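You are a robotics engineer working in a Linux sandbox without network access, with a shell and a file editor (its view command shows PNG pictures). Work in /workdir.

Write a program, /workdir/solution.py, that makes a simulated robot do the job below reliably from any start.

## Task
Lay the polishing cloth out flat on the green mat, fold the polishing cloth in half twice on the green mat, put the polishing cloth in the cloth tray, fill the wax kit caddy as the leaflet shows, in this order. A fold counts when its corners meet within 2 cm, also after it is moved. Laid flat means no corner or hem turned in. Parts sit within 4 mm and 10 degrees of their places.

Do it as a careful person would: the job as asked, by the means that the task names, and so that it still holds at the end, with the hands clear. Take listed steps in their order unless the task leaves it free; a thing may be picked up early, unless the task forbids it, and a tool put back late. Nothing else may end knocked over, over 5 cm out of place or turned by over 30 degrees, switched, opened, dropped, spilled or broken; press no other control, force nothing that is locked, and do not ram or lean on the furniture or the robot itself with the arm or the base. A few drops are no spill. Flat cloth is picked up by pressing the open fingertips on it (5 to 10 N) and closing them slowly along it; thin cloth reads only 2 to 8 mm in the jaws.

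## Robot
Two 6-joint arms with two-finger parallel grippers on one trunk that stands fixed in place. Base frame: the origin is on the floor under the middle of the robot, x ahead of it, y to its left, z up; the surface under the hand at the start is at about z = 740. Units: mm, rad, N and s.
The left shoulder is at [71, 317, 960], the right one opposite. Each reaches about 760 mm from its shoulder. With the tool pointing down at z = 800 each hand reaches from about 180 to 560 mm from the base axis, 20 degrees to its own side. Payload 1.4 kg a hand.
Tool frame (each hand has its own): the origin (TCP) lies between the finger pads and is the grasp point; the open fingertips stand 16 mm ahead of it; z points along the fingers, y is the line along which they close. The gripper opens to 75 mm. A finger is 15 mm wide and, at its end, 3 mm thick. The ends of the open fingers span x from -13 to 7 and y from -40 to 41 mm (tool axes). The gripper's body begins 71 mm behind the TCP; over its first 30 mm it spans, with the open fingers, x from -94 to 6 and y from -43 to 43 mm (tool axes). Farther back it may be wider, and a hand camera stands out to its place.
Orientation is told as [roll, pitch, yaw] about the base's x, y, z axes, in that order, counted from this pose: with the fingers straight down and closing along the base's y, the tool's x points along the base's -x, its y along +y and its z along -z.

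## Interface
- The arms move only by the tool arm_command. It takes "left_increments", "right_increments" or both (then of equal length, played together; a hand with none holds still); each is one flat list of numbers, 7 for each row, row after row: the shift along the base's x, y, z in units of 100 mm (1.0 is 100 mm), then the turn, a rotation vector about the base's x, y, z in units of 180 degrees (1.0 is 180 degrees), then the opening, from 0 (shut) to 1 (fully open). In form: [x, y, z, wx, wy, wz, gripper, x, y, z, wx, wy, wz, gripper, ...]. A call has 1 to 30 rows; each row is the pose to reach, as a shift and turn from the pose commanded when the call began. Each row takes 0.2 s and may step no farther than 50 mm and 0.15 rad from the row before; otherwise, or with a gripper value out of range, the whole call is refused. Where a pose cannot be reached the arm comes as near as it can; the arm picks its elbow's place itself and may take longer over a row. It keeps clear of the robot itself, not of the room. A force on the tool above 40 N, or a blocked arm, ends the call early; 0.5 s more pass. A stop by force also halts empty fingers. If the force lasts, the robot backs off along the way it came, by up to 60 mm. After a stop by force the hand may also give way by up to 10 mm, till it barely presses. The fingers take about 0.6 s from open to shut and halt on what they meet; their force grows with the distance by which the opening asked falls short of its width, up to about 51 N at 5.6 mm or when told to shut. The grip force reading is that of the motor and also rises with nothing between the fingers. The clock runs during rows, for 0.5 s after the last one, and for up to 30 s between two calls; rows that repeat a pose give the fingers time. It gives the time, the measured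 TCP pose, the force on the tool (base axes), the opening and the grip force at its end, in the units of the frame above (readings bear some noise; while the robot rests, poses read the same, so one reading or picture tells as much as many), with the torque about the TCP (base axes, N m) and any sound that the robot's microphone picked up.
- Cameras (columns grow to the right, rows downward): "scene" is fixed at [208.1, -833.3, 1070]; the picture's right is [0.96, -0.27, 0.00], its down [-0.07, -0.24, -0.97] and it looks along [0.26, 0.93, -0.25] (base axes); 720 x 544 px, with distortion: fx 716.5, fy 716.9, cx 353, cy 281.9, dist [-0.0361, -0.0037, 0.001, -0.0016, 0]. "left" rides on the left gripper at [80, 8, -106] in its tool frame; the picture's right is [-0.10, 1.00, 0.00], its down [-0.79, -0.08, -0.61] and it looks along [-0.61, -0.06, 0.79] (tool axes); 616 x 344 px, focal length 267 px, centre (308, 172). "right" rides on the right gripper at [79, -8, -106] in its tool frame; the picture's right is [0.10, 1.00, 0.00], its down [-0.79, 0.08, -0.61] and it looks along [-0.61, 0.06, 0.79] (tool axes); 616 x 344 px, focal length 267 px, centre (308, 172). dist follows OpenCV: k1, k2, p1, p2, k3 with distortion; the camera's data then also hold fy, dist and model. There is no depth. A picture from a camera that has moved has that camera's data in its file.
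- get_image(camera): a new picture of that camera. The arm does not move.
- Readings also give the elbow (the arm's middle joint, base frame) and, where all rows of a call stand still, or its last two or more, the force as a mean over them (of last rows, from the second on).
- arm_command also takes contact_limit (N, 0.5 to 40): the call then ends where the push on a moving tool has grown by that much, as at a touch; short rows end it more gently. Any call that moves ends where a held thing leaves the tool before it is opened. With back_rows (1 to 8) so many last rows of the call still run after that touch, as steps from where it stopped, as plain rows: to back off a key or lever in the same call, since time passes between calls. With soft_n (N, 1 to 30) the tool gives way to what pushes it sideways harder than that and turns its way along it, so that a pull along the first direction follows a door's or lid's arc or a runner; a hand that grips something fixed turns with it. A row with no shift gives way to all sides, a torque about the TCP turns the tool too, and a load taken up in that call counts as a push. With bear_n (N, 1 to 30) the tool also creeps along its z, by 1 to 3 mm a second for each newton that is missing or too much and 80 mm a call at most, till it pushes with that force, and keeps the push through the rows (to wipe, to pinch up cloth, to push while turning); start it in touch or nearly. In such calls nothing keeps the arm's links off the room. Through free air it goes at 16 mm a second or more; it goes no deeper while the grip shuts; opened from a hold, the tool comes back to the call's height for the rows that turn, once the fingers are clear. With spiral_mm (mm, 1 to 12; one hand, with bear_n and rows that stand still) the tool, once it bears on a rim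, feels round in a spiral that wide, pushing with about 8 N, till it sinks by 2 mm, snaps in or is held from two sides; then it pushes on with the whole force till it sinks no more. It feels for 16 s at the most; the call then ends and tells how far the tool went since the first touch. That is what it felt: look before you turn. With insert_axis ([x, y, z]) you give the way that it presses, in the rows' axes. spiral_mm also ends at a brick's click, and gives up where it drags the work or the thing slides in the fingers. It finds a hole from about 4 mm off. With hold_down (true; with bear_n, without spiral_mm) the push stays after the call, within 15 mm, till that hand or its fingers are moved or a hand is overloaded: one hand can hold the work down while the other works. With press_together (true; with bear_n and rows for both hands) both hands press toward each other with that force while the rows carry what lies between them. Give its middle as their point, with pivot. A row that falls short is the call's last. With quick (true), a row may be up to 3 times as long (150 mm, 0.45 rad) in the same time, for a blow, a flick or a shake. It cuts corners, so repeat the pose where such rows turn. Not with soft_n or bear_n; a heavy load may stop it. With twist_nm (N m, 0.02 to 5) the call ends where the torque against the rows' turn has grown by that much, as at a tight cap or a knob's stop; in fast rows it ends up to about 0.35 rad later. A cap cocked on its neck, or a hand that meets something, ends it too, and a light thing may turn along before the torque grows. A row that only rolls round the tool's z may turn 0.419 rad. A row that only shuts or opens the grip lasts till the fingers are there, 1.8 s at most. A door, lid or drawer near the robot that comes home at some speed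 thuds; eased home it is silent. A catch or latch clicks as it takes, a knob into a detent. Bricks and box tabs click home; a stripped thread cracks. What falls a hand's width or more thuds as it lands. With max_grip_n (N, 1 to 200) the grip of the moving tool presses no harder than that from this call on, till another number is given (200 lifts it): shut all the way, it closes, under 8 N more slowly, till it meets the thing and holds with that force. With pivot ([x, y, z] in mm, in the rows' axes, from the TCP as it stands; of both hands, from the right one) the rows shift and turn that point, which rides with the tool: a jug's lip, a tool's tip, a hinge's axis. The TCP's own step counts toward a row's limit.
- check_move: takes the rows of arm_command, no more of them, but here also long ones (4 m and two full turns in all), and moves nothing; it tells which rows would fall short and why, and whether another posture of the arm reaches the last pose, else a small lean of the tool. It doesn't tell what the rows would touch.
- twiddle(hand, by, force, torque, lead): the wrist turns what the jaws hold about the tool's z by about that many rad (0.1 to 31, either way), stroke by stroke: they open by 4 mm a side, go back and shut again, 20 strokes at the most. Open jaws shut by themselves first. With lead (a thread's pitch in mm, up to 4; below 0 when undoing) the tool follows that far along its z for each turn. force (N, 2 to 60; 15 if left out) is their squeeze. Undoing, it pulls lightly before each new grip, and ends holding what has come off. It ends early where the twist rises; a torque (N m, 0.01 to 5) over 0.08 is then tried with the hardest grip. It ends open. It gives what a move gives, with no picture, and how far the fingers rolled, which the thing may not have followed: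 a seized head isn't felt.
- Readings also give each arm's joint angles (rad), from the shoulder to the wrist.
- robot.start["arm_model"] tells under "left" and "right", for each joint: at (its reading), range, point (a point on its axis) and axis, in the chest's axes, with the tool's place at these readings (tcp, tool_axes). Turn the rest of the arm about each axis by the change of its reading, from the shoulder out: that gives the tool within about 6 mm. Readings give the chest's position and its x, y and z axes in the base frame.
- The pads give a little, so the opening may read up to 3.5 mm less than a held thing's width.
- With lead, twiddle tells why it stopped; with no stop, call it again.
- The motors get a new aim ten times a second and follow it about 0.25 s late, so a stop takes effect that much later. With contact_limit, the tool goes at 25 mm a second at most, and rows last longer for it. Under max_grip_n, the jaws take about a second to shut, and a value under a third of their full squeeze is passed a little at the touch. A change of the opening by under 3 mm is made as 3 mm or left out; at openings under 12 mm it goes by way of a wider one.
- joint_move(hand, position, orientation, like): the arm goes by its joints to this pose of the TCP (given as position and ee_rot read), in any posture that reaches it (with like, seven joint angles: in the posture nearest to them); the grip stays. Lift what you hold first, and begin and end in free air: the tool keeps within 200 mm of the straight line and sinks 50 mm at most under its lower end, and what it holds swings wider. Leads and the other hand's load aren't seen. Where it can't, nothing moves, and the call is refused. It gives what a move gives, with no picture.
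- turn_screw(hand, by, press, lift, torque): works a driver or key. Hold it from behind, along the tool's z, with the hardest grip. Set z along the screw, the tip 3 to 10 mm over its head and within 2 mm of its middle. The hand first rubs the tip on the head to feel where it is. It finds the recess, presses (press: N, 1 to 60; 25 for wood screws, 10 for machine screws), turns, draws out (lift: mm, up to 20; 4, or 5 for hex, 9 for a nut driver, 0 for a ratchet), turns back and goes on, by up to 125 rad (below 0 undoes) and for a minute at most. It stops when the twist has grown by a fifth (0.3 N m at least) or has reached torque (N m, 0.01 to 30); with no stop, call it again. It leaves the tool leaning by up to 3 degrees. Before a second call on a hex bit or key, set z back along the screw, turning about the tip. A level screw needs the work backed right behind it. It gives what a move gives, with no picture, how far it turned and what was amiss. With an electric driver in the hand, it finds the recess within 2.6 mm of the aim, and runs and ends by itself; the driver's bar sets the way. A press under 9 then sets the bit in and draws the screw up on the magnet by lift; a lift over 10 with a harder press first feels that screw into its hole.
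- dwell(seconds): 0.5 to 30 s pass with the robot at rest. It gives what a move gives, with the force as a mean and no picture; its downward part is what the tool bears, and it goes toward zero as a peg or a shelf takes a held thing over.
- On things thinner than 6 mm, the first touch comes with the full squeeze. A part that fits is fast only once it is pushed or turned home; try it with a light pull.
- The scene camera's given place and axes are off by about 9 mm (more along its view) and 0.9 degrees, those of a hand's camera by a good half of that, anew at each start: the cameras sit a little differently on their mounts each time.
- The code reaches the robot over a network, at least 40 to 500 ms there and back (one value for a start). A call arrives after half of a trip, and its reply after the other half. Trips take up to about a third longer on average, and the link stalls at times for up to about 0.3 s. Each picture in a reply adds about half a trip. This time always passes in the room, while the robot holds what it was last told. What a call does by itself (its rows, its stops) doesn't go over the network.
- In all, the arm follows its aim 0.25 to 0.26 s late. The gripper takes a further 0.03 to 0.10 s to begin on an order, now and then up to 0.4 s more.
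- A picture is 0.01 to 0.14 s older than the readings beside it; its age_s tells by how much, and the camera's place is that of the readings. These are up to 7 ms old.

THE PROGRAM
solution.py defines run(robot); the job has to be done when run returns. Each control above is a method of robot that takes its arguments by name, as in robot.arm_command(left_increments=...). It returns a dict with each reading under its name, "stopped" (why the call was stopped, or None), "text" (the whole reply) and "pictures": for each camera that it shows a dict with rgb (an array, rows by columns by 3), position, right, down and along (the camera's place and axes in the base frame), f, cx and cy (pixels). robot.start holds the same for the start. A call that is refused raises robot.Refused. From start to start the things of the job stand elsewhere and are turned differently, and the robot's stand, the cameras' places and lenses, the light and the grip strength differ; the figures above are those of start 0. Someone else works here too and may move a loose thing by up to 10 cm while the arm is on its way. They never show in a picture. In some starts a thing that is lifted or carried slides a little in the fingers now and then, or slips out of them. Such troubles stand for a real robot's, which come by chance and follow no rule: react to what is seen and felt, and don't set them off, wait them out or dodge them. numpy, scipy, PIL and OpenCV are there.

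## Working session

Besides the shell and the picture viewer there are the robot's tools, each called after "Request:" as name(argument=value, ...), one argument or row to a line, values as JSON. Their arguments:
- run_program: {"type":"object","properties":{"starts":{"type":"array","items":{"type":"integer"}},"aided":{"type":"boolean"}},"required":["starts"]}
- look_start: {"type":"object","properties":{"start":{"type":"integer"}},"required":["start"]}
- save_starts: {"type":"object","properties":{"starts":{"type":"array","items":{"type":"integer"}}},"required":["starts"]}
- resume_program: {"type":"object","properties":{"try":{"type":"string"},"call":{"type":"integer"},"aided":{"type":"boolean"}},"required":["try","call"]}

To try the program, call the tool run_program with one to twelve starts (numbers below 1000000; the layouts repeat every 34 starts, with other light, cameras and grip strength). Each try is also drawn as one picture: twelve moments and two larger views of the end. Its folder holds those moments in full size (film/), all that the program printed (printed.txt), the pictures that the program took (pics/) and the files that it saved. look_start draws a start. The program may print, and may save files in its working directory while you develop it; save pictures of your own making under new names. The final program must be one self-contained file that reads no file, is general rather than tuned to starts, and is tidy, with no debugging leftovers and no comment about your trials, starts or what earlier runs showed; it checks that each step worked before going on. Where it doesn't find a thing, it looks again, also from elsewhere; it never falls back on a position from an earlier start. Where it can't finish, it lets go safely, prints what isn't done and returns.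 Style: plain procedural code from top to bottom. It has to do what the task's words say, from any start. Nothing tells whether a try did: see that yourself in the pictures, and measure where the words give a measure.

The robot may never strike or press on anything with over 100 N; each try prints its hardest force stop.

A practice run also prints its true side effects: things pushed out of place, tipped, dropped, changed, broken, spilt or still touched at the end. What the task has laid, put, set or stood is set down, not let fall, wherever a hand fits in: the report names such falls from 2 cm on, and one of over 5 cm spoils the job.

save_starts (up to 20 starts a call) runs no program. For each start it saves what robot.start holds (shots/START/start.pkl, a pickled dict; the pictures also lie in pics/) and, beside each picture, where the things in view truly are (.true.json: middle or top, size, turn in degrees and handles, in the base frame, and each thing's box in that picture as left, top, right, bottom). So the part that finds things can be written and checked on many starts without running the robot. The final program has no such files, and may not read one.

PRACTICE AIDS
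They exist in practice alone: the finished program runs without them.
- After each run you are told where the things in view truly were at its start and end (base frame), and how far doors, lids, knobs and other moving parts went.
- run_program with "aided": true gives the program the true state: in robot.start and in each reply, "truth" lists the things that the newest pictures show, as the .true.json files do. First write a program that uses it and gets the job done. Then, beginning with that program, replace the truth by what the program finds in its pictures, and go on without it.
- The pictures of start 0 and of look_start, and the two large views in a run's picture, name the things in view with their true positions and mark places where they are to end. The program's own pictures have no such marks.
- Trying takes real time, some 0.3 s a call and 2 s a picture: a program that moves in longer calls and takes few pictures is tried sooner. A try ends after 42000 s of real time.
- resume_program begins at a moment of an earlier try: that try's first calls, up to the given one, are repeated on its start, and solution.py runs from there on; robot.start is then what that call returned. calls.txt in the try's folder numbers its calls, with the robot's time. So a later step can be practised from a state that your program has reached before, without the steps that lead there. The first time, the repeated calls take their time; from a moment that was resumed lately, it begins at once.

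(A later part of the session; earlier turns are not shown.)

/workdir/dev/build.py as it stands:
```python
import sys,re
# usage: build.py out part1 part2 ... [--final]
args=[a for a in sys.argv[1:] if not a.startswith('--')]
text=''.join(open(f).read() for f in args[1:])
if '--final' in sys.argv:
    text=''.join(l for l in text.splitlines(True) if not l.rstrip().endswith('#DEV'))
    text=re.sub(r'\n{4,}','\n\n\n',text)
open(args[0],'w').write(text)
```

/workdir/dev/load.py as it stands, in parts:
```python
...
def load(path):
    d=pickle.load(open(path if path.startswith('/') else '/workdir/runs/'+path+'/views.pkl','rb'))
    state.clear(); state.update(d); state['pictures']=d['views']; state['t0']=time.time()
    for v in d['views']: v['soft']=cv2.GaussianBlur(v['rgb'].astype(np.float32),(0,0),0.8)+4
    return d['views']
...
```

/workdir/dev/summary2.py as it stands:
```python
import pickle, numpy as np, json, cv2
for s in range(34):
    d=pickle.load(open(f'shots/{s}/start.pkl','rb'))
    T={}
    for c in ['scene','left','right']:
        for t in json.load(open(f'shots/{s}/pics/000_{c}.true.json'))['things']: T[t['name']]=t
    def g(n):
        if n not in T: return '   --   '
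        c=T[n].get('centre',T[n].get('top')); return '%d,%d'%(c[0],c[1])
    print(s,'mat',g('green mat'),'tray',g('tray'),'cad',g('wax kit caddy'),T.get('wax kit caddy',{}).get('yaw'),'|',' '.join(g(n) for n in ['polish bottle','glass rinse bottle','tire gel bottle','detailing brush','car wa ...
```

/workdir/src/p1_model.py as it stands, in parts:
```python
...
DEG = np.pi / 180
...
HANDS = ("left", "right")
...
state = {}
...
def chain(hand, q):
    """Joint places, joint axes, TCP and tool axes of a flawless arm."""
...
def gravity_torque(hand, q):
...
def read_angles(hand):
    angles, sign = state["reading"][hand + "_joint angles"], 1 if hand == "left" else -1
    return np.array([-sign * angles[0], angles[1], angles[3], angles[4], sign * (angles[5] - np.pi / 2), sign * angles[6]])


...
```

View /workdir/runs/016_start3/film.png

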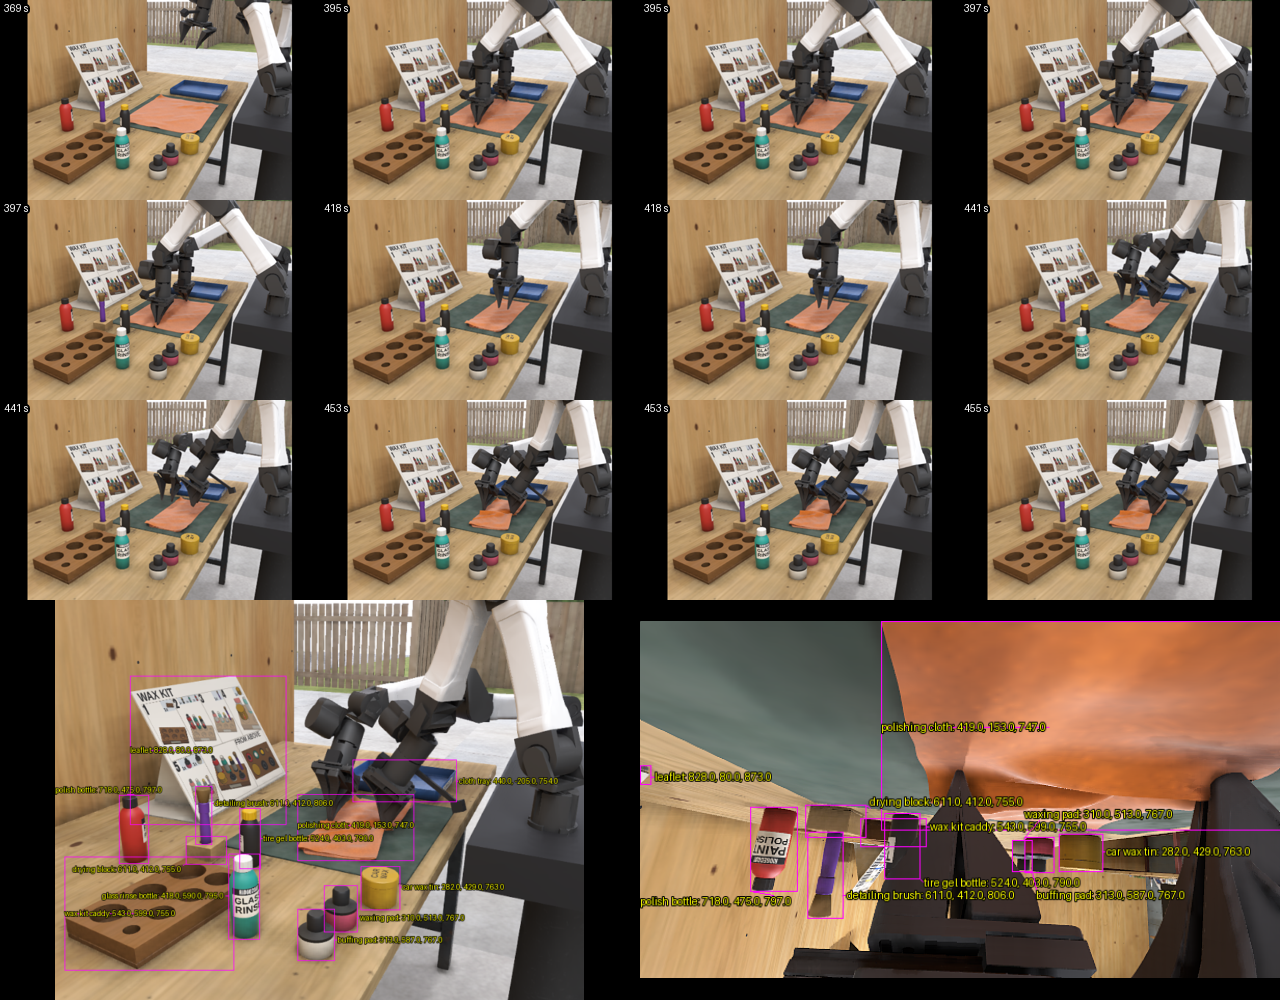

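```bash
cd /workdir; python3 dev/summary2.py | cut -c1-220 | head -40; cat dev/fake.py; cat dev/mk.sh
```

```text
0 mat 440,100 tray 440,-255 cad 607,544 47.0 | 419,408 284,472 330,388 695,348 353,685 408,509 514,367 | leaf    --    cam [208, -833, 1070] [] (544, 720) 0.24
1 mat 490,-200 tray 490,-555 cad 592,177 -96.0 | 457,300 369,351 722,157 722,75 411,77 435,218 362,187 | leaf    --    cam [37, -1058, 1075] [] (544, 720) 0.25
2 mat 340,150 tray 340,-205 cad 515,562 -155.0 | 380,406 315,476 331,599 576,393 240,410 251,607 205,516 | leaf 665,89 cam [105, 1102, 1109] [] (544, 720) 0.27
3 mat 440,150 tray 440,-205 cad 543,599 85.0 | 718,475 418,590 524,403 611,412 282,429 313,587 310,513 | leaf    --    cam [73, 1102, 1134] [] (544, 720) 0.25
4 mat 390,-100 tray 390,-455 cad 534,318 103.0 | 380,207 318,456 479,145 617,118 289,181 256,255 261,346 | leaf    --    cam [33, 1260, 1240] [] (544, 720) 0.24
5 mat 390,100 tray 390,-255 cad 490,491 -90.0 | 371,427 369,361 314,484 652,375 276,388 371,590 286,560 | leaf    --    cam [-345, -1296, 1554] [] (544, 720) 0.26
6 mat 340,0 tray 340,-355 cad 447,417 81.0 | 314,347 210,431 319,425 576,262 225,275 320,574 177,361 | leaf    --    cam [196, 1068, 1108] [] (544, 720) 0.24
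7 mat 440,150 tray 440,-205 cad 528,525 -98.0 | 676,562 393,539 262,670 689,409 319,425 323,620 313,508 | leaf    --    cam [149, -738, 1092] [] (544, 720) 0.24
8 mat 490,-100 tray 490,-455 cad 583,339 77.0 | 435,174 376,352 454,421 727,34 344,203 345,420 626,159 | leaf    --    cam [265, -974, 1262] [] (544, 720) 0.28
9 mat 440,0 tray 440,-355 cad 600,385 9.0 | 639,75 409,434 395,374 589,256 407,282 359,531 321,321 | leaf    --    cam [113, 944, 1188] [] (544, 720) 0.28
10 mat    --    tray 440,-305 cad 633,466 -18.0 | 436,462 303,419 434,331 603,314 279,341 344,617 333,511 | leaf    --    cam [171, 1076, 1162] [] (544, 720) 0.28
11 mat 390,100 tray 390,-255 cad 564,542 125.0 | 287,448 485,368 326,585 624,311 255,365 357,509 397,376 | leaf    --    cam [30, -1128, 1141] [] (544, 720) 0.28
12 mat 440,-150 tray 440,-505 cad 542,205 -92.0 | 393,131 499,372 432,261 665,164 284,114 426,362 308,233 | leaf    --    cam [-120, -931, 1100] [] (544, 720) 0.27
13 mat 390,150 tray 390,-205 cad 519,603 67.0 | 352,419 362,596 325,708 671,353 242,445 257,635 423,413 | leaf    --    cam [125, 1142, 1186] [] (544, 720) 0.26
14 mat 490,-100 tray 490,-455 cad 585,318 -170.0 | 450,162 400,289 515,483 722,134 355,222 322,316 520,165 | leaf    --    cam [310, -965, 1312] [] (544, 720) 0.27
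15 mat 340,100 tray 340,-255 cad 489,512 -5.0 | 315,333 269,555 286,476 602,331 201,406 201,564 222,677 | leaf    --    cam [-51, 1419, 1334] [] (544, 720) 0.27
16 mat 340,100 tray 340,-255 cad 436,449 -92.0 | 556,533 363,606 204,396 570,297 306,372 300,536 222,547 | leaf    --    cam [-11, 1360, 1293] [] (544, 720) 0.26
17 mat 440,0 tray 440,-355 cad 545,350 -94.0 | 381,245 327,415 396,434 713,261 305,335 418,365 450,518 | leaf    --    cam [219, 1004, 1111] [] (544, 720) 0.21
18 mat 390,0 tray 390,-355 cad 542,401 -18.0 | 350,289 373,419 328,507 608,237 513,236 263,435 263,330 | leaf    --    cam [12, 1275, 1193] [] (544, 720) 0.27
19 mat 440,100 tray 440,-255 cad 583,592 -121.0 | 401,608 309,662 588,362 658,344 349,372 414,499 444,392 | leaf    --    cam [50, 1129, 1172] [] (544, 720) 0.29
20 mat 490,-100 tray 490,-455 cad 591,258 -88.0 | 477,195 406,331 463,261 748,161 345,177 473,391 364,258 | leaf    --    cam [267, 1254, 1238] [] (544, 720) 0.25
21 mat 490,-100 tray 490,-455 cad 580,255 -90.0 | 753,283 391,451 412,383 734,187 338,153 352,237 471,263 | leaf    --    cam [4, -922, 1155] [] (544, 720) 0.26
22 mat 440,250 tray 440,-105 cad 523,600 -84.0 | 328,576 366,686 395,537 674,400 450,796 294,656 328,779 | leaf    --    cam [-172, 1084, 1142] [] (544, 720) 0.25
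23 mat 390,0 tray 390,-355 cad 460,353 -80.0 | 319,265 683,318 236,426 598,276 252,348 284,543 451,571 | leaf    --    cam [122, -890, 1073] [] (544, 720) 0.27
24 mat    --    tray 440,-205 cad 540,629 -91.0 | 476,398 420,697 375,626 654,460 355,394 304,626 349,484 | leaf    --    cam [46, 1113, 1198] [] (544, 720) 0.25
25 mat 440,150 tray 440,-205 cad 543,510 -88.0 | 394,403 740,473 405,498 716,401 317,430 380,651 318,548 | leaf    --    cam [-812, 1911, 1535] [] (544, 720) 0.32
26 mat    --    tray 440,-405 cad 644,324 171.0 | 457,211 318,467 686,51 665,170 433,311 396,393 296,292 | leaf    --    cam [283, -989, 1223] [] (544, 720) 0.25
27 mat 490,0 tray 490,-355 cad 665,468 -125.0 | 344,302 428,270 618,254 754,264 506,277 373,409 411,548 | leaf    --    cam [233, 1002, 1237] [] (544, 720) 0.25
28 mat 440,-150 tray 440,-505 cad 541,253 -87.0 | 396,166 327,278 486,89 741,52 318,189 406,325 418,408 | leaf    --    cam [-61, -966, 1087] [] (544, 720) 0.26
29 mat 490,-100 tray 490,-455 cad 646,349 66.0 | 439,196 480,382 587,149 719,105 362,192 382,375 347,298 | leaf    --    cam [4, -1288, 1208] [] (544, 720) 0.27
30 mat 490,-100 tray 490,-455 cad 557,251 -84.0 | 423,172 511,422 419,283 686,237 341,158 348,407 352,298 | leaf    --    cam [72, -1259, 1382] [] (544, 720) 0.27
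31 mat 390,0 tray 390,-355 cad 478,347 -85.0 | 269,364 620,374 375,530 606,290 285,272 266,480 358,349 | leaf    --    cam [-12, 853, 1301] [] (544, 720) 0.29
32 mat 390,-100 tray 390,-455 cad 589,288 -167.0 | 413,309 342,318 403,422 628,145 531,142 279,392 289,205 | leaf    --    cam [152, 828, 1266] [] (544, 720) 0.23
33 mat 390,-100 tray 390,-455 cad 500,266 -88.0 | 380,204 394,268 264,360 618,206 298,187 356,357 277,283 | leaf    --    cam [114, 909, 1143] [] (544, 720) 0.26
# a kinematic stand-in for the robot: checks rows and lets plans be tried without the simulator
from load import *
class Refused(Exception): pass
class Fake:
    Refused=Refused
    def __init__(s,start):
        s.start=start; s.t=0; s.pose={h:chain(h,state['aim'][h])[2:] for h in HANDS}; s.w={h:75. for h in HANDS}; s.calls=0
    def reading(s):
        r={'stopped':None,'text':'','time_s':s.t}
        for h in HANDS:
            q=solve_chain(h,*s.pose[h]); sg=1 if h=='left' else -1
            assert not np.isnan(q).any()
            q=q-FRICTION_LAG*state['sense'][h]
            r[h+'_joint angles']=[-sg*q[0],q[1],0,q[2],q[3],sg*q[4]+np.pi/2,sg*q[5]]; r[h+'_grip_width']=max(s.w[h],2.5); r[h+'_force']=[0,0,0]
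        return r
    def arm_command(s,**k):
        for h in HANDS:
            if h+'_increments' in k:
                rows=np.reshape(k[h+'_increments'],(-1,7)); assert len(rows)<=30
                p0,R0=s.pose[h]; p,R=p0,R0
                for r in rows:
                    p2=p0+r[:3]*100; R2=spun(r[3:6]*np.pi)@R0
                    if length(p2-p)>50 or length(turn_between(R,R2))>0.15: raise Refused('step')
                    p,R=p2,R2
                s.pose[h]=(p,R); s.w[h]=rows[-1,6]*75; n=len(rows)
        s.t+=0.2*n+0.8; s.calls+=1
        return s.reading()
    def dwell(s,seconds): return s.reading()
    def get_image(s,camera): return {'pictures':{},'truth':[]}
def fake_world(lay,base='006_start3'):
    V=load(base)
    start=pickle.load(open(f'/workdir/shots/{lay}/start.pkl','rb'))
    start['truth']=[{'name':k,'centre':v} for k,v in LAYOUTS[lay].items() if k!='caddy yaw']
    state['holding']={}; state['pictures']=[]
    errors_of('mat')[:]=[*(np.array(LAYOUTS[lay]['cloth tray'])+(0,355)),0]
    for h,sg in (('left',1),('right',-1)):
        state['goal'][h]=state['aim'][h]=np.array([sg*0.75,-0.15,1.65,1.35,0,0]); state['sense'][h]=np.zeros(6)
    state['robot']=Fake(start); state['reading']=state['robot'].reading(); state['parts']={}; state['fixtures']={}
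    true_room(); state['floor']=870
    def look(hand):
        v={"hand":hand,"rgb":V[0]['rgb'],"q":read_angles(hand),"sense":read_sense(hand),"opening":jaw_width(hand),"f":V[0]['f'],"centre":V[0]['centre'],'number':0}
        place_view(v); state['pictures'].append(v); return v
    S.look=look; S.register_on_mat=lambda *a:True
#!/bin/bash
cd /workdir; python3 dev/build.py solution.py src/p[1-8]*.py src/x_layouts.py src/x_dev.py "$@"; python3 -m py_compile solution.py
```

```bash
cd /workdir/dev; cat load.py | head -40; cat > kp.py <<'E'
from load import *
import sys
rows=[]
for run in ['016_start3','015_start3']:
    D=pickle.load(open(f'/workdir/runs/{run}/views.pkl','rb'))
    V=load(run)
    beared=False
    for aim,r,opt in D['calls']:
        state['reading']=r
        if opt.get('bear_n'):
            beared=True; print(r['text'][-600:] if run=='016_start3' and not rows[-1][0] is None and 0 else '',end='')
            continue
        if beared: beared=False; continue
        for h in HANDS:
            q=read_angles(h); pl,ax,tcp,_=chain(h,q)
            F=np.array(r[h+'_force']); T=np.array(r[h+'_ft_torque'])
            tau=np.cross(ax,(tcp-pl)/1000)@F+ax@T
            rows.append((aim[h]-q,tau,gravity_torque(h,q)))
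E_=np.array([r[0] for r in rows]); T=np.array([r[1] for r in rows]); G=np.array([r[2] for r in rows])
for j in range(6):
    ok=np.abs(E_[:,j])<0.05
    A=np.c_[E_[ok,j],G[ok,j]]
    c,*_=np.linalg.lstsq(A,-T[ok,j],rcond=None)
    print(j,c.round(2),'rms',np.std(A@c+T[ok,j]).round(3),'of',np.std(T[ok,j]).round(3),ok.sum())
D=pickle.load(open(f'/workdir/runs/016_start3/views.pkl','rb'))
print([r['text'] for a,r,o in D['calls'] if o.get('bear_n')][0])
E
python3 kp.py
```

```text
import sys,os,pickle,glob,time; sys.path.insert(0,'/workdir'); os.chdir('/tmp')
import solution as S
from solution import *
np.set_printoptions(precision=1,suppress=True,linewidth=200)
def load(path):
    d=pickle.load(open(path if path.startswith('/') else '/workdir/runs/'+path+'/views.pkl','rb'))
    state.clear(); state.update(d); state['pictures']=d['views']; state['t0']=time.time()
    for v in d['views']: v['soft']=cv2.GaussianBlur(v['rgb'].astype(np.float32),(0,0),0.8)+4
    return d['views']
def show(ims,cols,name='m',scale=1):
    ims=[np.ascontiguousarray(i if i.ndim==3 else np.dstack([i]*3)).astype(np.uint8) for i in ims]
    H=max(i.shape[0] for i in ims); W=max(i.shape[1] for i in ims)
    ims=[np.pad(i,((0,H-i.shape[0]),(0,W-i.shape[1]),(0,0))) for i in ims]
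    ims+=[ims[0]*0]*(-len(ims)%cols)
    im=np.vstack([np.hstack(ims[k:k+cols]) for k in range(0,len(ims),cols)])
    if scale!=1: im=cv2.resize(im,None,fx=scale,fy=scale,interpolation=cv2.INTER_AREA if scale<1 else cv2.INTER_CUBIC)
    cv2.imwrite(f'/workdir/view/{name}.png',im[:,:,::-1])
def label(im,text):
    im=np.ascontiguousarray(im.astype(np.uint8)); cv2.putText(im,str(text),(3,14),0,0.5,(0,0,0),3); cv2.putText(im,str(text),(3,14),0,0.5,(255,255,0),1); return im
def ortho(vs,cell=1.0,half=(230,280),z=MAT_Z+2):
    vs=vs if isinstance(vs,list) else [vs]
    m=errors_of('mat')
    x,y=np.meshgrid(np.arange(half[0],-half[0],-cell),np.arange(half[1],-half[1],-cell),indexing='ij')
    P=at_height(np.stack([x+m[0],y+m[1]],-1),z)
    im=np.zeros(x.shape+(3,),np.uint8)
    for v in vs[::-1]:
        ok=sees(v,P); im[ok]=sample(v['rgb'],np.clip(project(v,P),-9,9999))[ok]
    def pix(xy): 
        xy=np.asarray(xy)[...,:2]; return np.stack([(half[1]-(xy[...,1]-m[1]))/cell,(half[0]-(xy[...,0]-m[0]))/cell],-1).round().astype(np.int32)
    return im,pix
def tp(p): return tuple(int(a) for a in p)
def mat_offset(run):
    import json,re
    s=int(run.split('start')[1].split('/')[0])%34
    T={0:(440,100),1:(490,-200),2:(340,150),3:(440,150),4:(390,-100),5:(390,100),6:(340,0),7:(440,150),8:(490,-100),9:(440,0),10:(440,50),11:(390,100),12:(440,-150),13:(390,150),14:(490,-100),15:(340,100),16:(340,100),17:(440,0),18:(390,0),19:(440,100),20:(490,-100),21:(490,-100),22:(440,250),23:(390,0),24:(440,150),25:(440,150),26:(440,-50),27:(490,0),28:(440,-150),29:(490,-100),30:(490,-100),31:(390,0),32:(390,-100),33:(390,-100)}
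    c=np.array(T[s],float)
    return lambda xy: from_local('mat',np.asarray(xy,float)[...,:2]-c)
0 [26.6  0. ] rms 0.424 of 0.438 104
1 [-1.1  0. ] rms 0.852 of 0.852 96
2 [70.4  0. ] rms 1.065 of 1.442 97
3 [-30.3   0.2] rms 1.069 of 1.153 98
4 [9.2 0.6] rms 0.177 of 0.189 104
5 [7.7 2.5] rms 0.172 of 0.181 104
time_s: 394.8
left_position: [449.5, 306.0, 759.7]
left_ee_rot: [0.052, -0.011, -1.621]
left_force: [-1.4, -1.2, 10.7]
left_ft_torque: [-0.05, 0.16, 0.02]
left_grip_width: 2.5
left_grip_force: 25.6
left_joint angles: [0.094, 0.681, 0.0, 1.845, 0.564, 1.562, -1.527]
left_elbow: [244.8, 282.8, 1165.1]
right_position: [433.4, 20.3, 763.2]
right_ee_rot: [-0.072, -0.121, 1.494]
right_force: [-3.0, -1.8, 10.4]
right_ft_torque: [-0.09, 0.09, 0.04]
right_grip_width: 2.2
right_grip_force: 49.1
right_joint angles: [0.759, 1.072, 0.0, 1.063, 0.871, 1.543, -0.73]
right_elbow: [243.0, -127.0, 1086.1]
left joints allow a turn about the tool's z of: [0.524, -3.665]
right joints allow a turn about the tool's z of: [2.793, -1.222]
chest position: [-0.2, -0.3, 959.9]
chest axes: [[1.0, 0.0, 0.0004], [0.0, 1.0, 0.0001], [-0.0004, -0.0001, 1.0]]
```

```bash
cd /workdir/dev; cat > kp.py <<'E'
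from load import *
np.set_printoptions(precision=2,suppress=True,linewidth=200)
run='016_start3'
D=pickle.load(open(f'/workdir/runs/{run}/views.pkl','rb')); V=load(run)
for k,(aim,r,opt) in enumerate(D['calls']):
    state['reading']=r
    for h in ['left']:
        q=read_angles(h); pl,ax,tcp,_=chain(h,q)
        F=np.array(r[h+'_force']); T=np.array(r[h+'_ft_torque'])
        tau=np.cross(ax,(tcp-pl)/1000)@F+ax@T
        print(k,h,opt,(aim[h]-q)/DEG,-tau,gravity_torque(h,q)[1:4])
E
python3 kp.py; cat fric.py | head -30
```

```text
0 left {} [ 0.33  0.04  0.92 -0.62 -0.62 -0.22] [ 0.32  0.75  1.59  0.91 -0.01  0.1 ] [9.01 4.41 0.07]
1 left {} [ 0.33 -0.01  0.8  -0.62 -0.62 -0.22] [ 0.02  0.19  0.25  0.09 -0.03 -0.04] [9.   4.4  0.06]
2 left {} [ 0.3   0.19  0.61 -0.51 -0.61 -0.18] [ 0.2   0.8   0.89  0.35 -0.04  0.03] [9.17 4.05 0.07]
3 left {} [ 0.29  0.74  0.88 -1.28 -0.62 -0.16] [ 0.15  1.65  0.68 -0.1  -0.11  0.01] [9.25 3.94 0.07]
4 left {'bear_n': 7} [ 0.29  0.4   0.88 -0.7  -1.13 -0.16] [ 0.44  3.52  1.48 -0.35 -0.17 -0.06] [9.28 3.92 0.07]
5 left {} [ 0.33 -2.8  -0.83  2.32 -0.56 -0.21] [ 0.13 -0.86 -0.3   0.19  0.13 -0.  ] [9.13 4.22 0.05]
6 left {} [ 0.15  0.98 -1.71  0.79  0.62 -0.25] [-0.4  -2.13 -3.53 -3.33  0.1  -0.62] [12.35  5.3   0.26]
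7 left {} [-0.16 -0.49  0.7   0.98 -0.19  0.4 ] [0.27 0.61 1.84 1.06 0.1  0.22] [6.59 3.28 0.11]
8 left {} [-0.15 -0.72 -0.14  0.22 -0.08  0.4 ] [-0.18 -0.16  0.93  0.74 -0.16  0.19] [6.5  3.23 0.05]
9 left {} [-0.16 -0.72 -0.65  0.43 -0.07  0.25] [-0.28 -0.55 -0.61 -0.08 -0.14  0.02] [5.9  4.36 0.06]
10 left {} [-0.16 -0.72 -0.53  0.43 -0.07  0.25] [ 0.02 -0.57 -0.4   0.06  0.07 -0.  ] [5.91 4.37 0.06]
11 left {} [ 0.01  0.61 -0.53  0.2   0.66 -0.09] [-0.56  0.06 -0.32 -0.29  0.03 -0.14] [8.48 5.22 0.15]
12 left {} [ 0.27  0.85 -0.58  0.47 -0.38  0.25] [-0.06 -0.04 -0.15 -0.13 -0.16  0.06] [ 9.35  4.94 -0.15]
13 left {} [ 0.12  0.58 -0.58 -0.24 -0.65  0.41] [ 0.76 -1.13 -2.19 -1.54 -0.19  0.24] [9.98 5.13 0.05]
14 left {} [-0.5  -0.66  0.66 -0.59  0.53 -0.3 ] [-0.27  0.27  1.78  1.17 -0.05 -0.11] [6.19 4.59 0.47]
15 left {} [-0.5  -0.66  0.55 -0.59  0.64 -0.3 ] [ 0.07  0.46  1.67  1.07  0.07 -0.12] [6.19 4.58 0.47]
16 left {} [-0.34 -0.75  0.75 -0.93  0.5   0.07] [-0.11  0.01  0.99  0.6  -0.02  0.02] [5.77 4.31 0.65]
17 left {} [-0.34 -0.75  0.64 -0.93  0.5   0.07] [-0.27  0.43  1.47  0.85 -0.12  0.01] [5.76 4.3  0.65]
18 left {} [-0.24  0.59  0.15 -0.17  0.41  0.24] [-0.08  0.41  0.01 -0.11 -0.09  0.06] [6.09 3.65 0.67]
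19 left {} [-0.04  1.46  0.25 -1.19  0.2   0.23] [-0.49  2.47  0.98  0.15 -0.33  0.15] [6.23 3.4  0.67]
20 left {'bear_n': 7} [-0.27  0.6   0.59  1.33  0.2   0.4 ] [ 0.54  3.03  0.55 -0.11  0.02 -0.02] [6.35 3.4  0.71]
21 left {} [ -0.06 -10.13  -3.23  14.55   0.05   0.05] [ 0.4   1.71  0.38 -0.01  0.04 -0.02] [6.36 3.42 0.71]
import sys,glob; sys.path.insert(0,'/workdir/dev')
from lib1 import *
src=open('/workdir/dev/cal2.py').read(); exec(src[src.index('def chain'):src.index('def model')])
np.set_printoptions(precision=2,suppress=True)
for s in (0,4,6,9):
  for h in ('right','left'):
    Q=[];C=[]
    for f in sorted(glob.glob(f'/workdir/runs/004_start{s}/c_{h}_*.pkl')):
        d=pickle.load(open(f,'rb')); Q.append(joints(h,d['r'])); C.append(ik(h,d['cmd'][h][0],d['cmd'][h][1],-1))
    Q=np.degrees(Q);C=np.degrees(C); T=np.array([chain(h,np.radians(q)) for q in Q])[1:]
    e=(Q-C)[1:]; dirn=np.sign(C[1:]-C[:-1]); big=np.abs(C[1:]-C[:-1])>2
    out=[]
    for j in range(6):
        A=np.c_[dirn[:,j],np.ones(len(e))][big[:,j]]; x=np.linalg.lstsq(A,e[big[:,j],j],rcond=None)[0]
        out.append('%.2f%+.2f(%.2f)'%(x[0],x[1],np.std(A@x-e[big[:,j],j])))
    print(s,h,' '.join(out))
```

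```bash
cd /workdir; ls runs | tail -12; cat dev/e9.py | head -70; grep -h "TRUTH\|RIDGE\|PINCH" runs/012*/log.txt | cut -c1-200 | head -30; cat dev/v8.py
```

```text
011_start2
011_start22
011_start24
011_start27
011_start29
011_start4
011_start9
012_start3
013_start3
014_start3
015_start3
016_start3
def trial(spots, opening, bear, depth, count, lift=30):
    poses = {}
    for hand, (x, y, yaw) in spots.items():
        tilt = np.arange(-40, 43, 2) * DEG
        axes = tool_turn(yaw * DEG, tilt)
        touch = apply(axes, np.c_[5.5 * np.clip(tilt * 20, -1, 1), 0 * tilt, 0 * tilt + TIP_AHEAD])
        place = at_height(from_local("mat", (x, y)), MAT_Z + 3) - touch
        ok = np.min([slack(motor_angles(hand, place + rise * UP, axes)) for rise in (-14, 0, 50)], 0) > 0.01
        k = np.argmin(np.where(ok, np.abs(tilt), 9))
        poses[hand] = place[k], axes[k]
        state["holding"][hand] = {}
        travel(hand, motor_angles(hand, place[k] + 40 * UP, axes[k]), opening)
    play({hand: line_rows(hand, state["goal"][hand], p + 8 * UP, a, 16) for hand, (p, a) in poses.items()})
    settle(poses, 2.0, 1)
    play({hand: line_rows(hand, state["goal"][hand], p - depth * UP, a, 8) for hand, (p, a) in poses.items()})
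    for hand in poses:
        look(hand)["tag"] = "pinch"
    if bear:
        play({}, {hand: np.r_[[opening] * 4, np.linspace(opening, 0, count + 1)[1:]] for hand in poses}, rest=1, bear_n=bear)
        log("TEXT", [line for line in state["reading"]["text"].splitlines() if not line.startswith(("left_", "right_", "chest", "time", "left joints", "right joints"))])
    else:
        play({}, {hand: np.linspace(opening, 0, count + 1)[1:] for hand in poses}, rest=1)
    play({hand: line_rows(hand, state["goal"][hand], p + lift * UP, a, 14) for hand, (p, a) in poses.items()})
    for hand in poses:
        look(hand)["tag"] = "lifted"
    log("TRIAL", spots, opening, "bear", bear, "depth", depth, "rows", count, "->", [jaw_width(hand) for hand in poses])
    play({hand: line_rows(hand, state["goal"][hand], p + 6 * UP, a, 14) for hand, (p, a) in poses.items()})
    play({hand: line_rows(hand, state["goal"][hand], p + 40 * UP, a, 14) for hand, (p, a) in poses.items()}, {hand: opening for hand in poses})


def run(robot):
    resume(robot)
    try:
        trial({"left": (0, 150, -90), "right": (0, -145, 90)}, 50., 7, 2, 12)
        trial({"left": (-80, 90, -90), "right": (-80, -110, 90)}, 50., 0, 9, 12)
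        trial({"left": (80, 100, -90), "right": (-70, -40, 0)}, 50., 4, 2, 12)
        state["holding"].clear()
        survey_cloth()
        cloth_truth("survey", ("left", "right", "scene"))
    except (GiveUp, TypeError) as e:
        log("GIVEUP", e)
    finally:
        dump()
 444.8   338 TRUTH survey [[130, 182, 1], [110, -163, 18], [-73, -162, 1], [-134, 157, 1]] open 0.77 top 36.0 sides [346. 184. 325. 265.] diag [399. 403.]
# python3 v8.py RUN_start : rectified surveys (view/m.png) and tagged hand pictures (view/m2.png)
from load import *
run=sys.argv[1]; V=load(run); off=mat_offset(run)
ims=[]
for nums in state['surveys']:
    im,pix=ortho([V[n-1] for n in nums],float(sys.argv[2]) if len(sys.argv)>2 else 1.0,(200,230))
    t=[t for n,tag,t in state['truths'] if n==nums[-1]]
    if t:
        for k,c in enumerate(t[0]['own_corners']): cv2.circle(im,tp(pix(off(c))),3,[(255,0,0),(0,255,0),(0,0,255),(255,255,0)][k],-1)
    ims.append(label(im,nums))
show(ims,3)
tags=sys.argv[3].split(',') if len(sys.argv)>3 else None
show([label(v['rgb'].copy(),'%d %s %s'%(v['number'],v['hand'],v['tag'])) for v in V if 'tag' in v and (tags is None or v['tag'] in tags)],4,'m2',0.65)
```

```bash
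cd /workdir/dev; python3 v8.py 012_start3 0.8 2>&1 | tail -3; cat v4.py; grep -h "PINCHED\|ACT" ../runs/009_start3/log.txt | cut -c1-160
```

```text
from load import *
run=sys.argv[1]; starts=sys.argv[2].split(','); cell=float(sys.argv[3]) if len(sys.argv)>3 else 2.2
ims=[]; n=max(len(pickle.load(open(f'/workdir/runs/{run}_start{s}/views.pkl','rb'))['surveys']) for s in starts)
lo,hi=(int(sys.argv[4]),int(sys.argv[5])) if len(sys.argv)>5 else (0,n)
for s in starts:
    p=f'{run}_start{s}'; V=load(p); conv=mat_offset(p)
    row=[]
    for k,nums in list(enumerate(state['surveys']))[lo:hi]:
        vs=[V[i-1] for i in nums]; im,pix=ortho(vs,cell,(200,250))
        o=cloth_outline(vs)
        if o is not None:
            for t in tips_of(o): cv2.line(im,tp(pix(t['xy'])),tp(pix(t['xy']+12*t['out'])),(255,255,255),1)
        for n_,tag,t in state.get('truths',[]):
            if n_==nums[-1]:
                for j,c in enumerate(conv(t['own_corners'])): cv2.circle(im,tp(pix(c)),3,[(255,0,255),(0,255,255),(255,255,255),(0,0,255)][j],-1)
        row.append(label(im,f'{s}.{k}'))
    ims+=row+[im*0]*(hi-lo-len(row))
show(ims,hi-lo)
  53.1   123 ACT any [-109.2  -84.1]
  67.7   199 PINCHED [2.8] [(-1, 61, -3)]
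  97.3   361 ACT corner [ -35.9 -205.9]
 115.2   437 PINCHED [2.2] [(-1, 45, 2)]
 140.1   587 ACT diagonal 450.9115412618118 [array([ -3.3, 198.5]), array([  -2.3, -198.7])]
 161.1   688 PINCHED [2.5, 1.6] [(0, 50, 1), (-1, 37, -2)]
 195.1   866 ACT edge 340.0 1.0 [array([-140.7,  177.8]), array([ 14.1, -76.9])] [array([ -6. , 149.3]), array([ -16.5, -159.3])] [7.1, 4.5, 7.7]
 221.1   985 PINCHED [2.8, 1.2] [(0, 66, 0), (-1, 37, 11)]
 255.9  1165 ACT edge 340.0 1.0 [array([128.6, 129. ]), array([  96.4, -162.3])] [array([  2.7, 149. ]), array([ -20.6, -163.3])] [6.3, 5.8]
 280.4  1272 PINCHED [2.8, 1.2] [(0, 54, 0), (-1, 37, 16)]
 314.5  1429 ACT edge 340.0 -1.0 [array([-80.7, 153.6]), array([-163.2, -143.9])] [array([ 19.8, 165.4]), array([  17.8, -161.4])] [5.7, 4.0, 4.0]
 334.5  1518 PINCHED [2.2, 1.9] [(1, 37, 3), (1, 37, 1)]
 368.5  1677 ACT edge 280.0 -1.0 [array([-129.7, -150. ]), array([ 131.2, -155. ])] [array([ 24.3, 133.6]), array([  18.6, -133.1])] [4.7, 4.9, 5.5]
 392.1  1777 PINCHED [1.6, 1.2] [(-1, 37, -3), (-1, 37, 24)]
```

View /workdir/view/m.png

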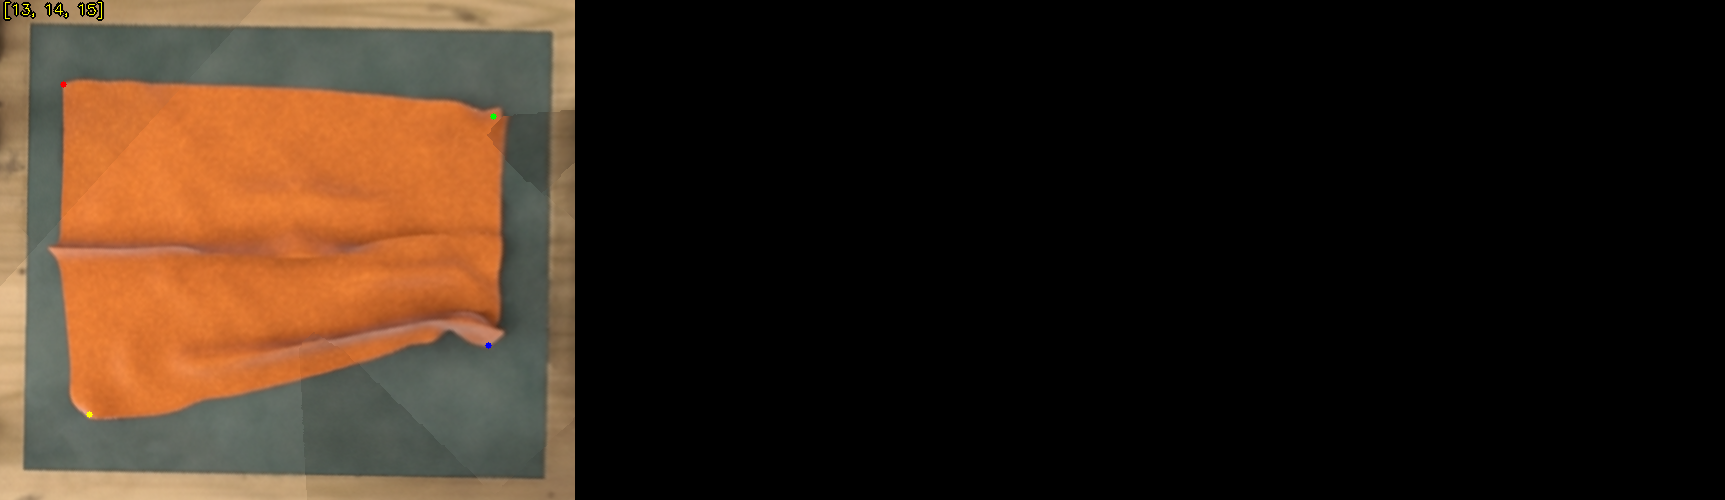

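```bash
cd /workdir/dev; ls ../runs | grep 009; python3 v4.py 009 $(ls ../runs | grep 009 | sed 's/009_start//' | head -6 | paste -sd,) 2.0 0 7; cp ../view/m.png ../view/a.png; python3 v4.py 009 $(ls ../runs | grep 009 | sed 's/009_start//' | tail -n +7 | paste -sd,) 2.0 0 7; cp ../view/m.png ../view/b.png; for d in ../runs/009_*; do echo $d $(grep -h "ACT\|PINCHED\|GIVEUP" $d/log.txt | awk '{print $3=="ACT"?$4:($3=="PINCHED"?$4 $5:"GIVEUP")}' | tr -d '\n' | sed 's/\[([^a-zG]*/ /g'); done
```

```text
009_start0
009_start1
009_start12
009_start2
009_start22
009_start27
009_start3
009_start4
009_start5
009_start6
009_start7
009_start9
../runs/009_start0 any[2.8] corner[2.2] diagonal[2.2,2.0]edge[1.6,3.2]any[2.2] corner[1.6] diagonal[2.8,1.8]GIVEUP
../runs/009_start1 any[2.6] corner[1.9] diagonal[1.9,2.2]edge[2.6,1.9]any[2.2] corner[1.9] diagonal[2.6,2.6]GIVEUP
../runs/009_start12 any[2.6] corner[2.2] diagonal[2.4,3.3]edge[0.0,0.0]edge[1.8,2.0]edge[2.2,1.1]edge[2.0,1.8]GIVEUPfold[2.6,1.5]fold2[2.4]
../runs/009_start2 any[3.6] corner[0.0] corner[1.0] diagonal[8.6,0.0]diagonal[6.6,1.3]edge[1.3,1.7]any[2.0] GIVEUP
../runs/009_start22 any[3.4] corner[2.2] diagonal[2.2,0.0]diagonal[2.5,1.6]edge[0.0,0.0]edge[0.0,3.0]edge[1.0,2.5]GIVEUPfold[1.4,0.0]
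../runs/009_start27 any[3.0] corner[2.1] diagonal[2.7,1.8]edge[0.0,3.3]edge[0.0,0.0]edge[0.0,4.2]edge[0.0,0.0]GIVEUP
../runs/009_start3 any[2.8] corner[2.2] diagonal[2.5,1.6]edge[2.8,1.2]edge[2.8,1.2]edge[2.2,1.9]edge[1.6,1.2]GIVEUP
../runs/009_start4 any[2.5] corner[1.8] cornerGIVEUP
../runs/009_start5 any[4.8] corner[1.8] diagonal[1.8,1.5]diagonal[2.7,2.1]diagonal[2.7,3.3]edge[2.4,2.1]edge[3.0,1.8]GIVEUPfold[0.0,0.0]
../runs/009_start6 any[3.4] corner[2.7] corner[0.0] corner[1.0] diagonal[2.4,2.0]edge[2.7,1.0]any[2.4] GIVEUP
../runs/009_start7 any[2.4] edge[2.2,0.0]corner[2.4] corner[0.0] corner[0.0] corner[0.0] corner[2.4] GIVEUP
../runs/009_start9 any[2.2] corner[2.0] diagonal[2.2,2.0]edge[0.5,2.5]edge[1.5,3.0]any[0.0] any[0.0] GIVEUP
```

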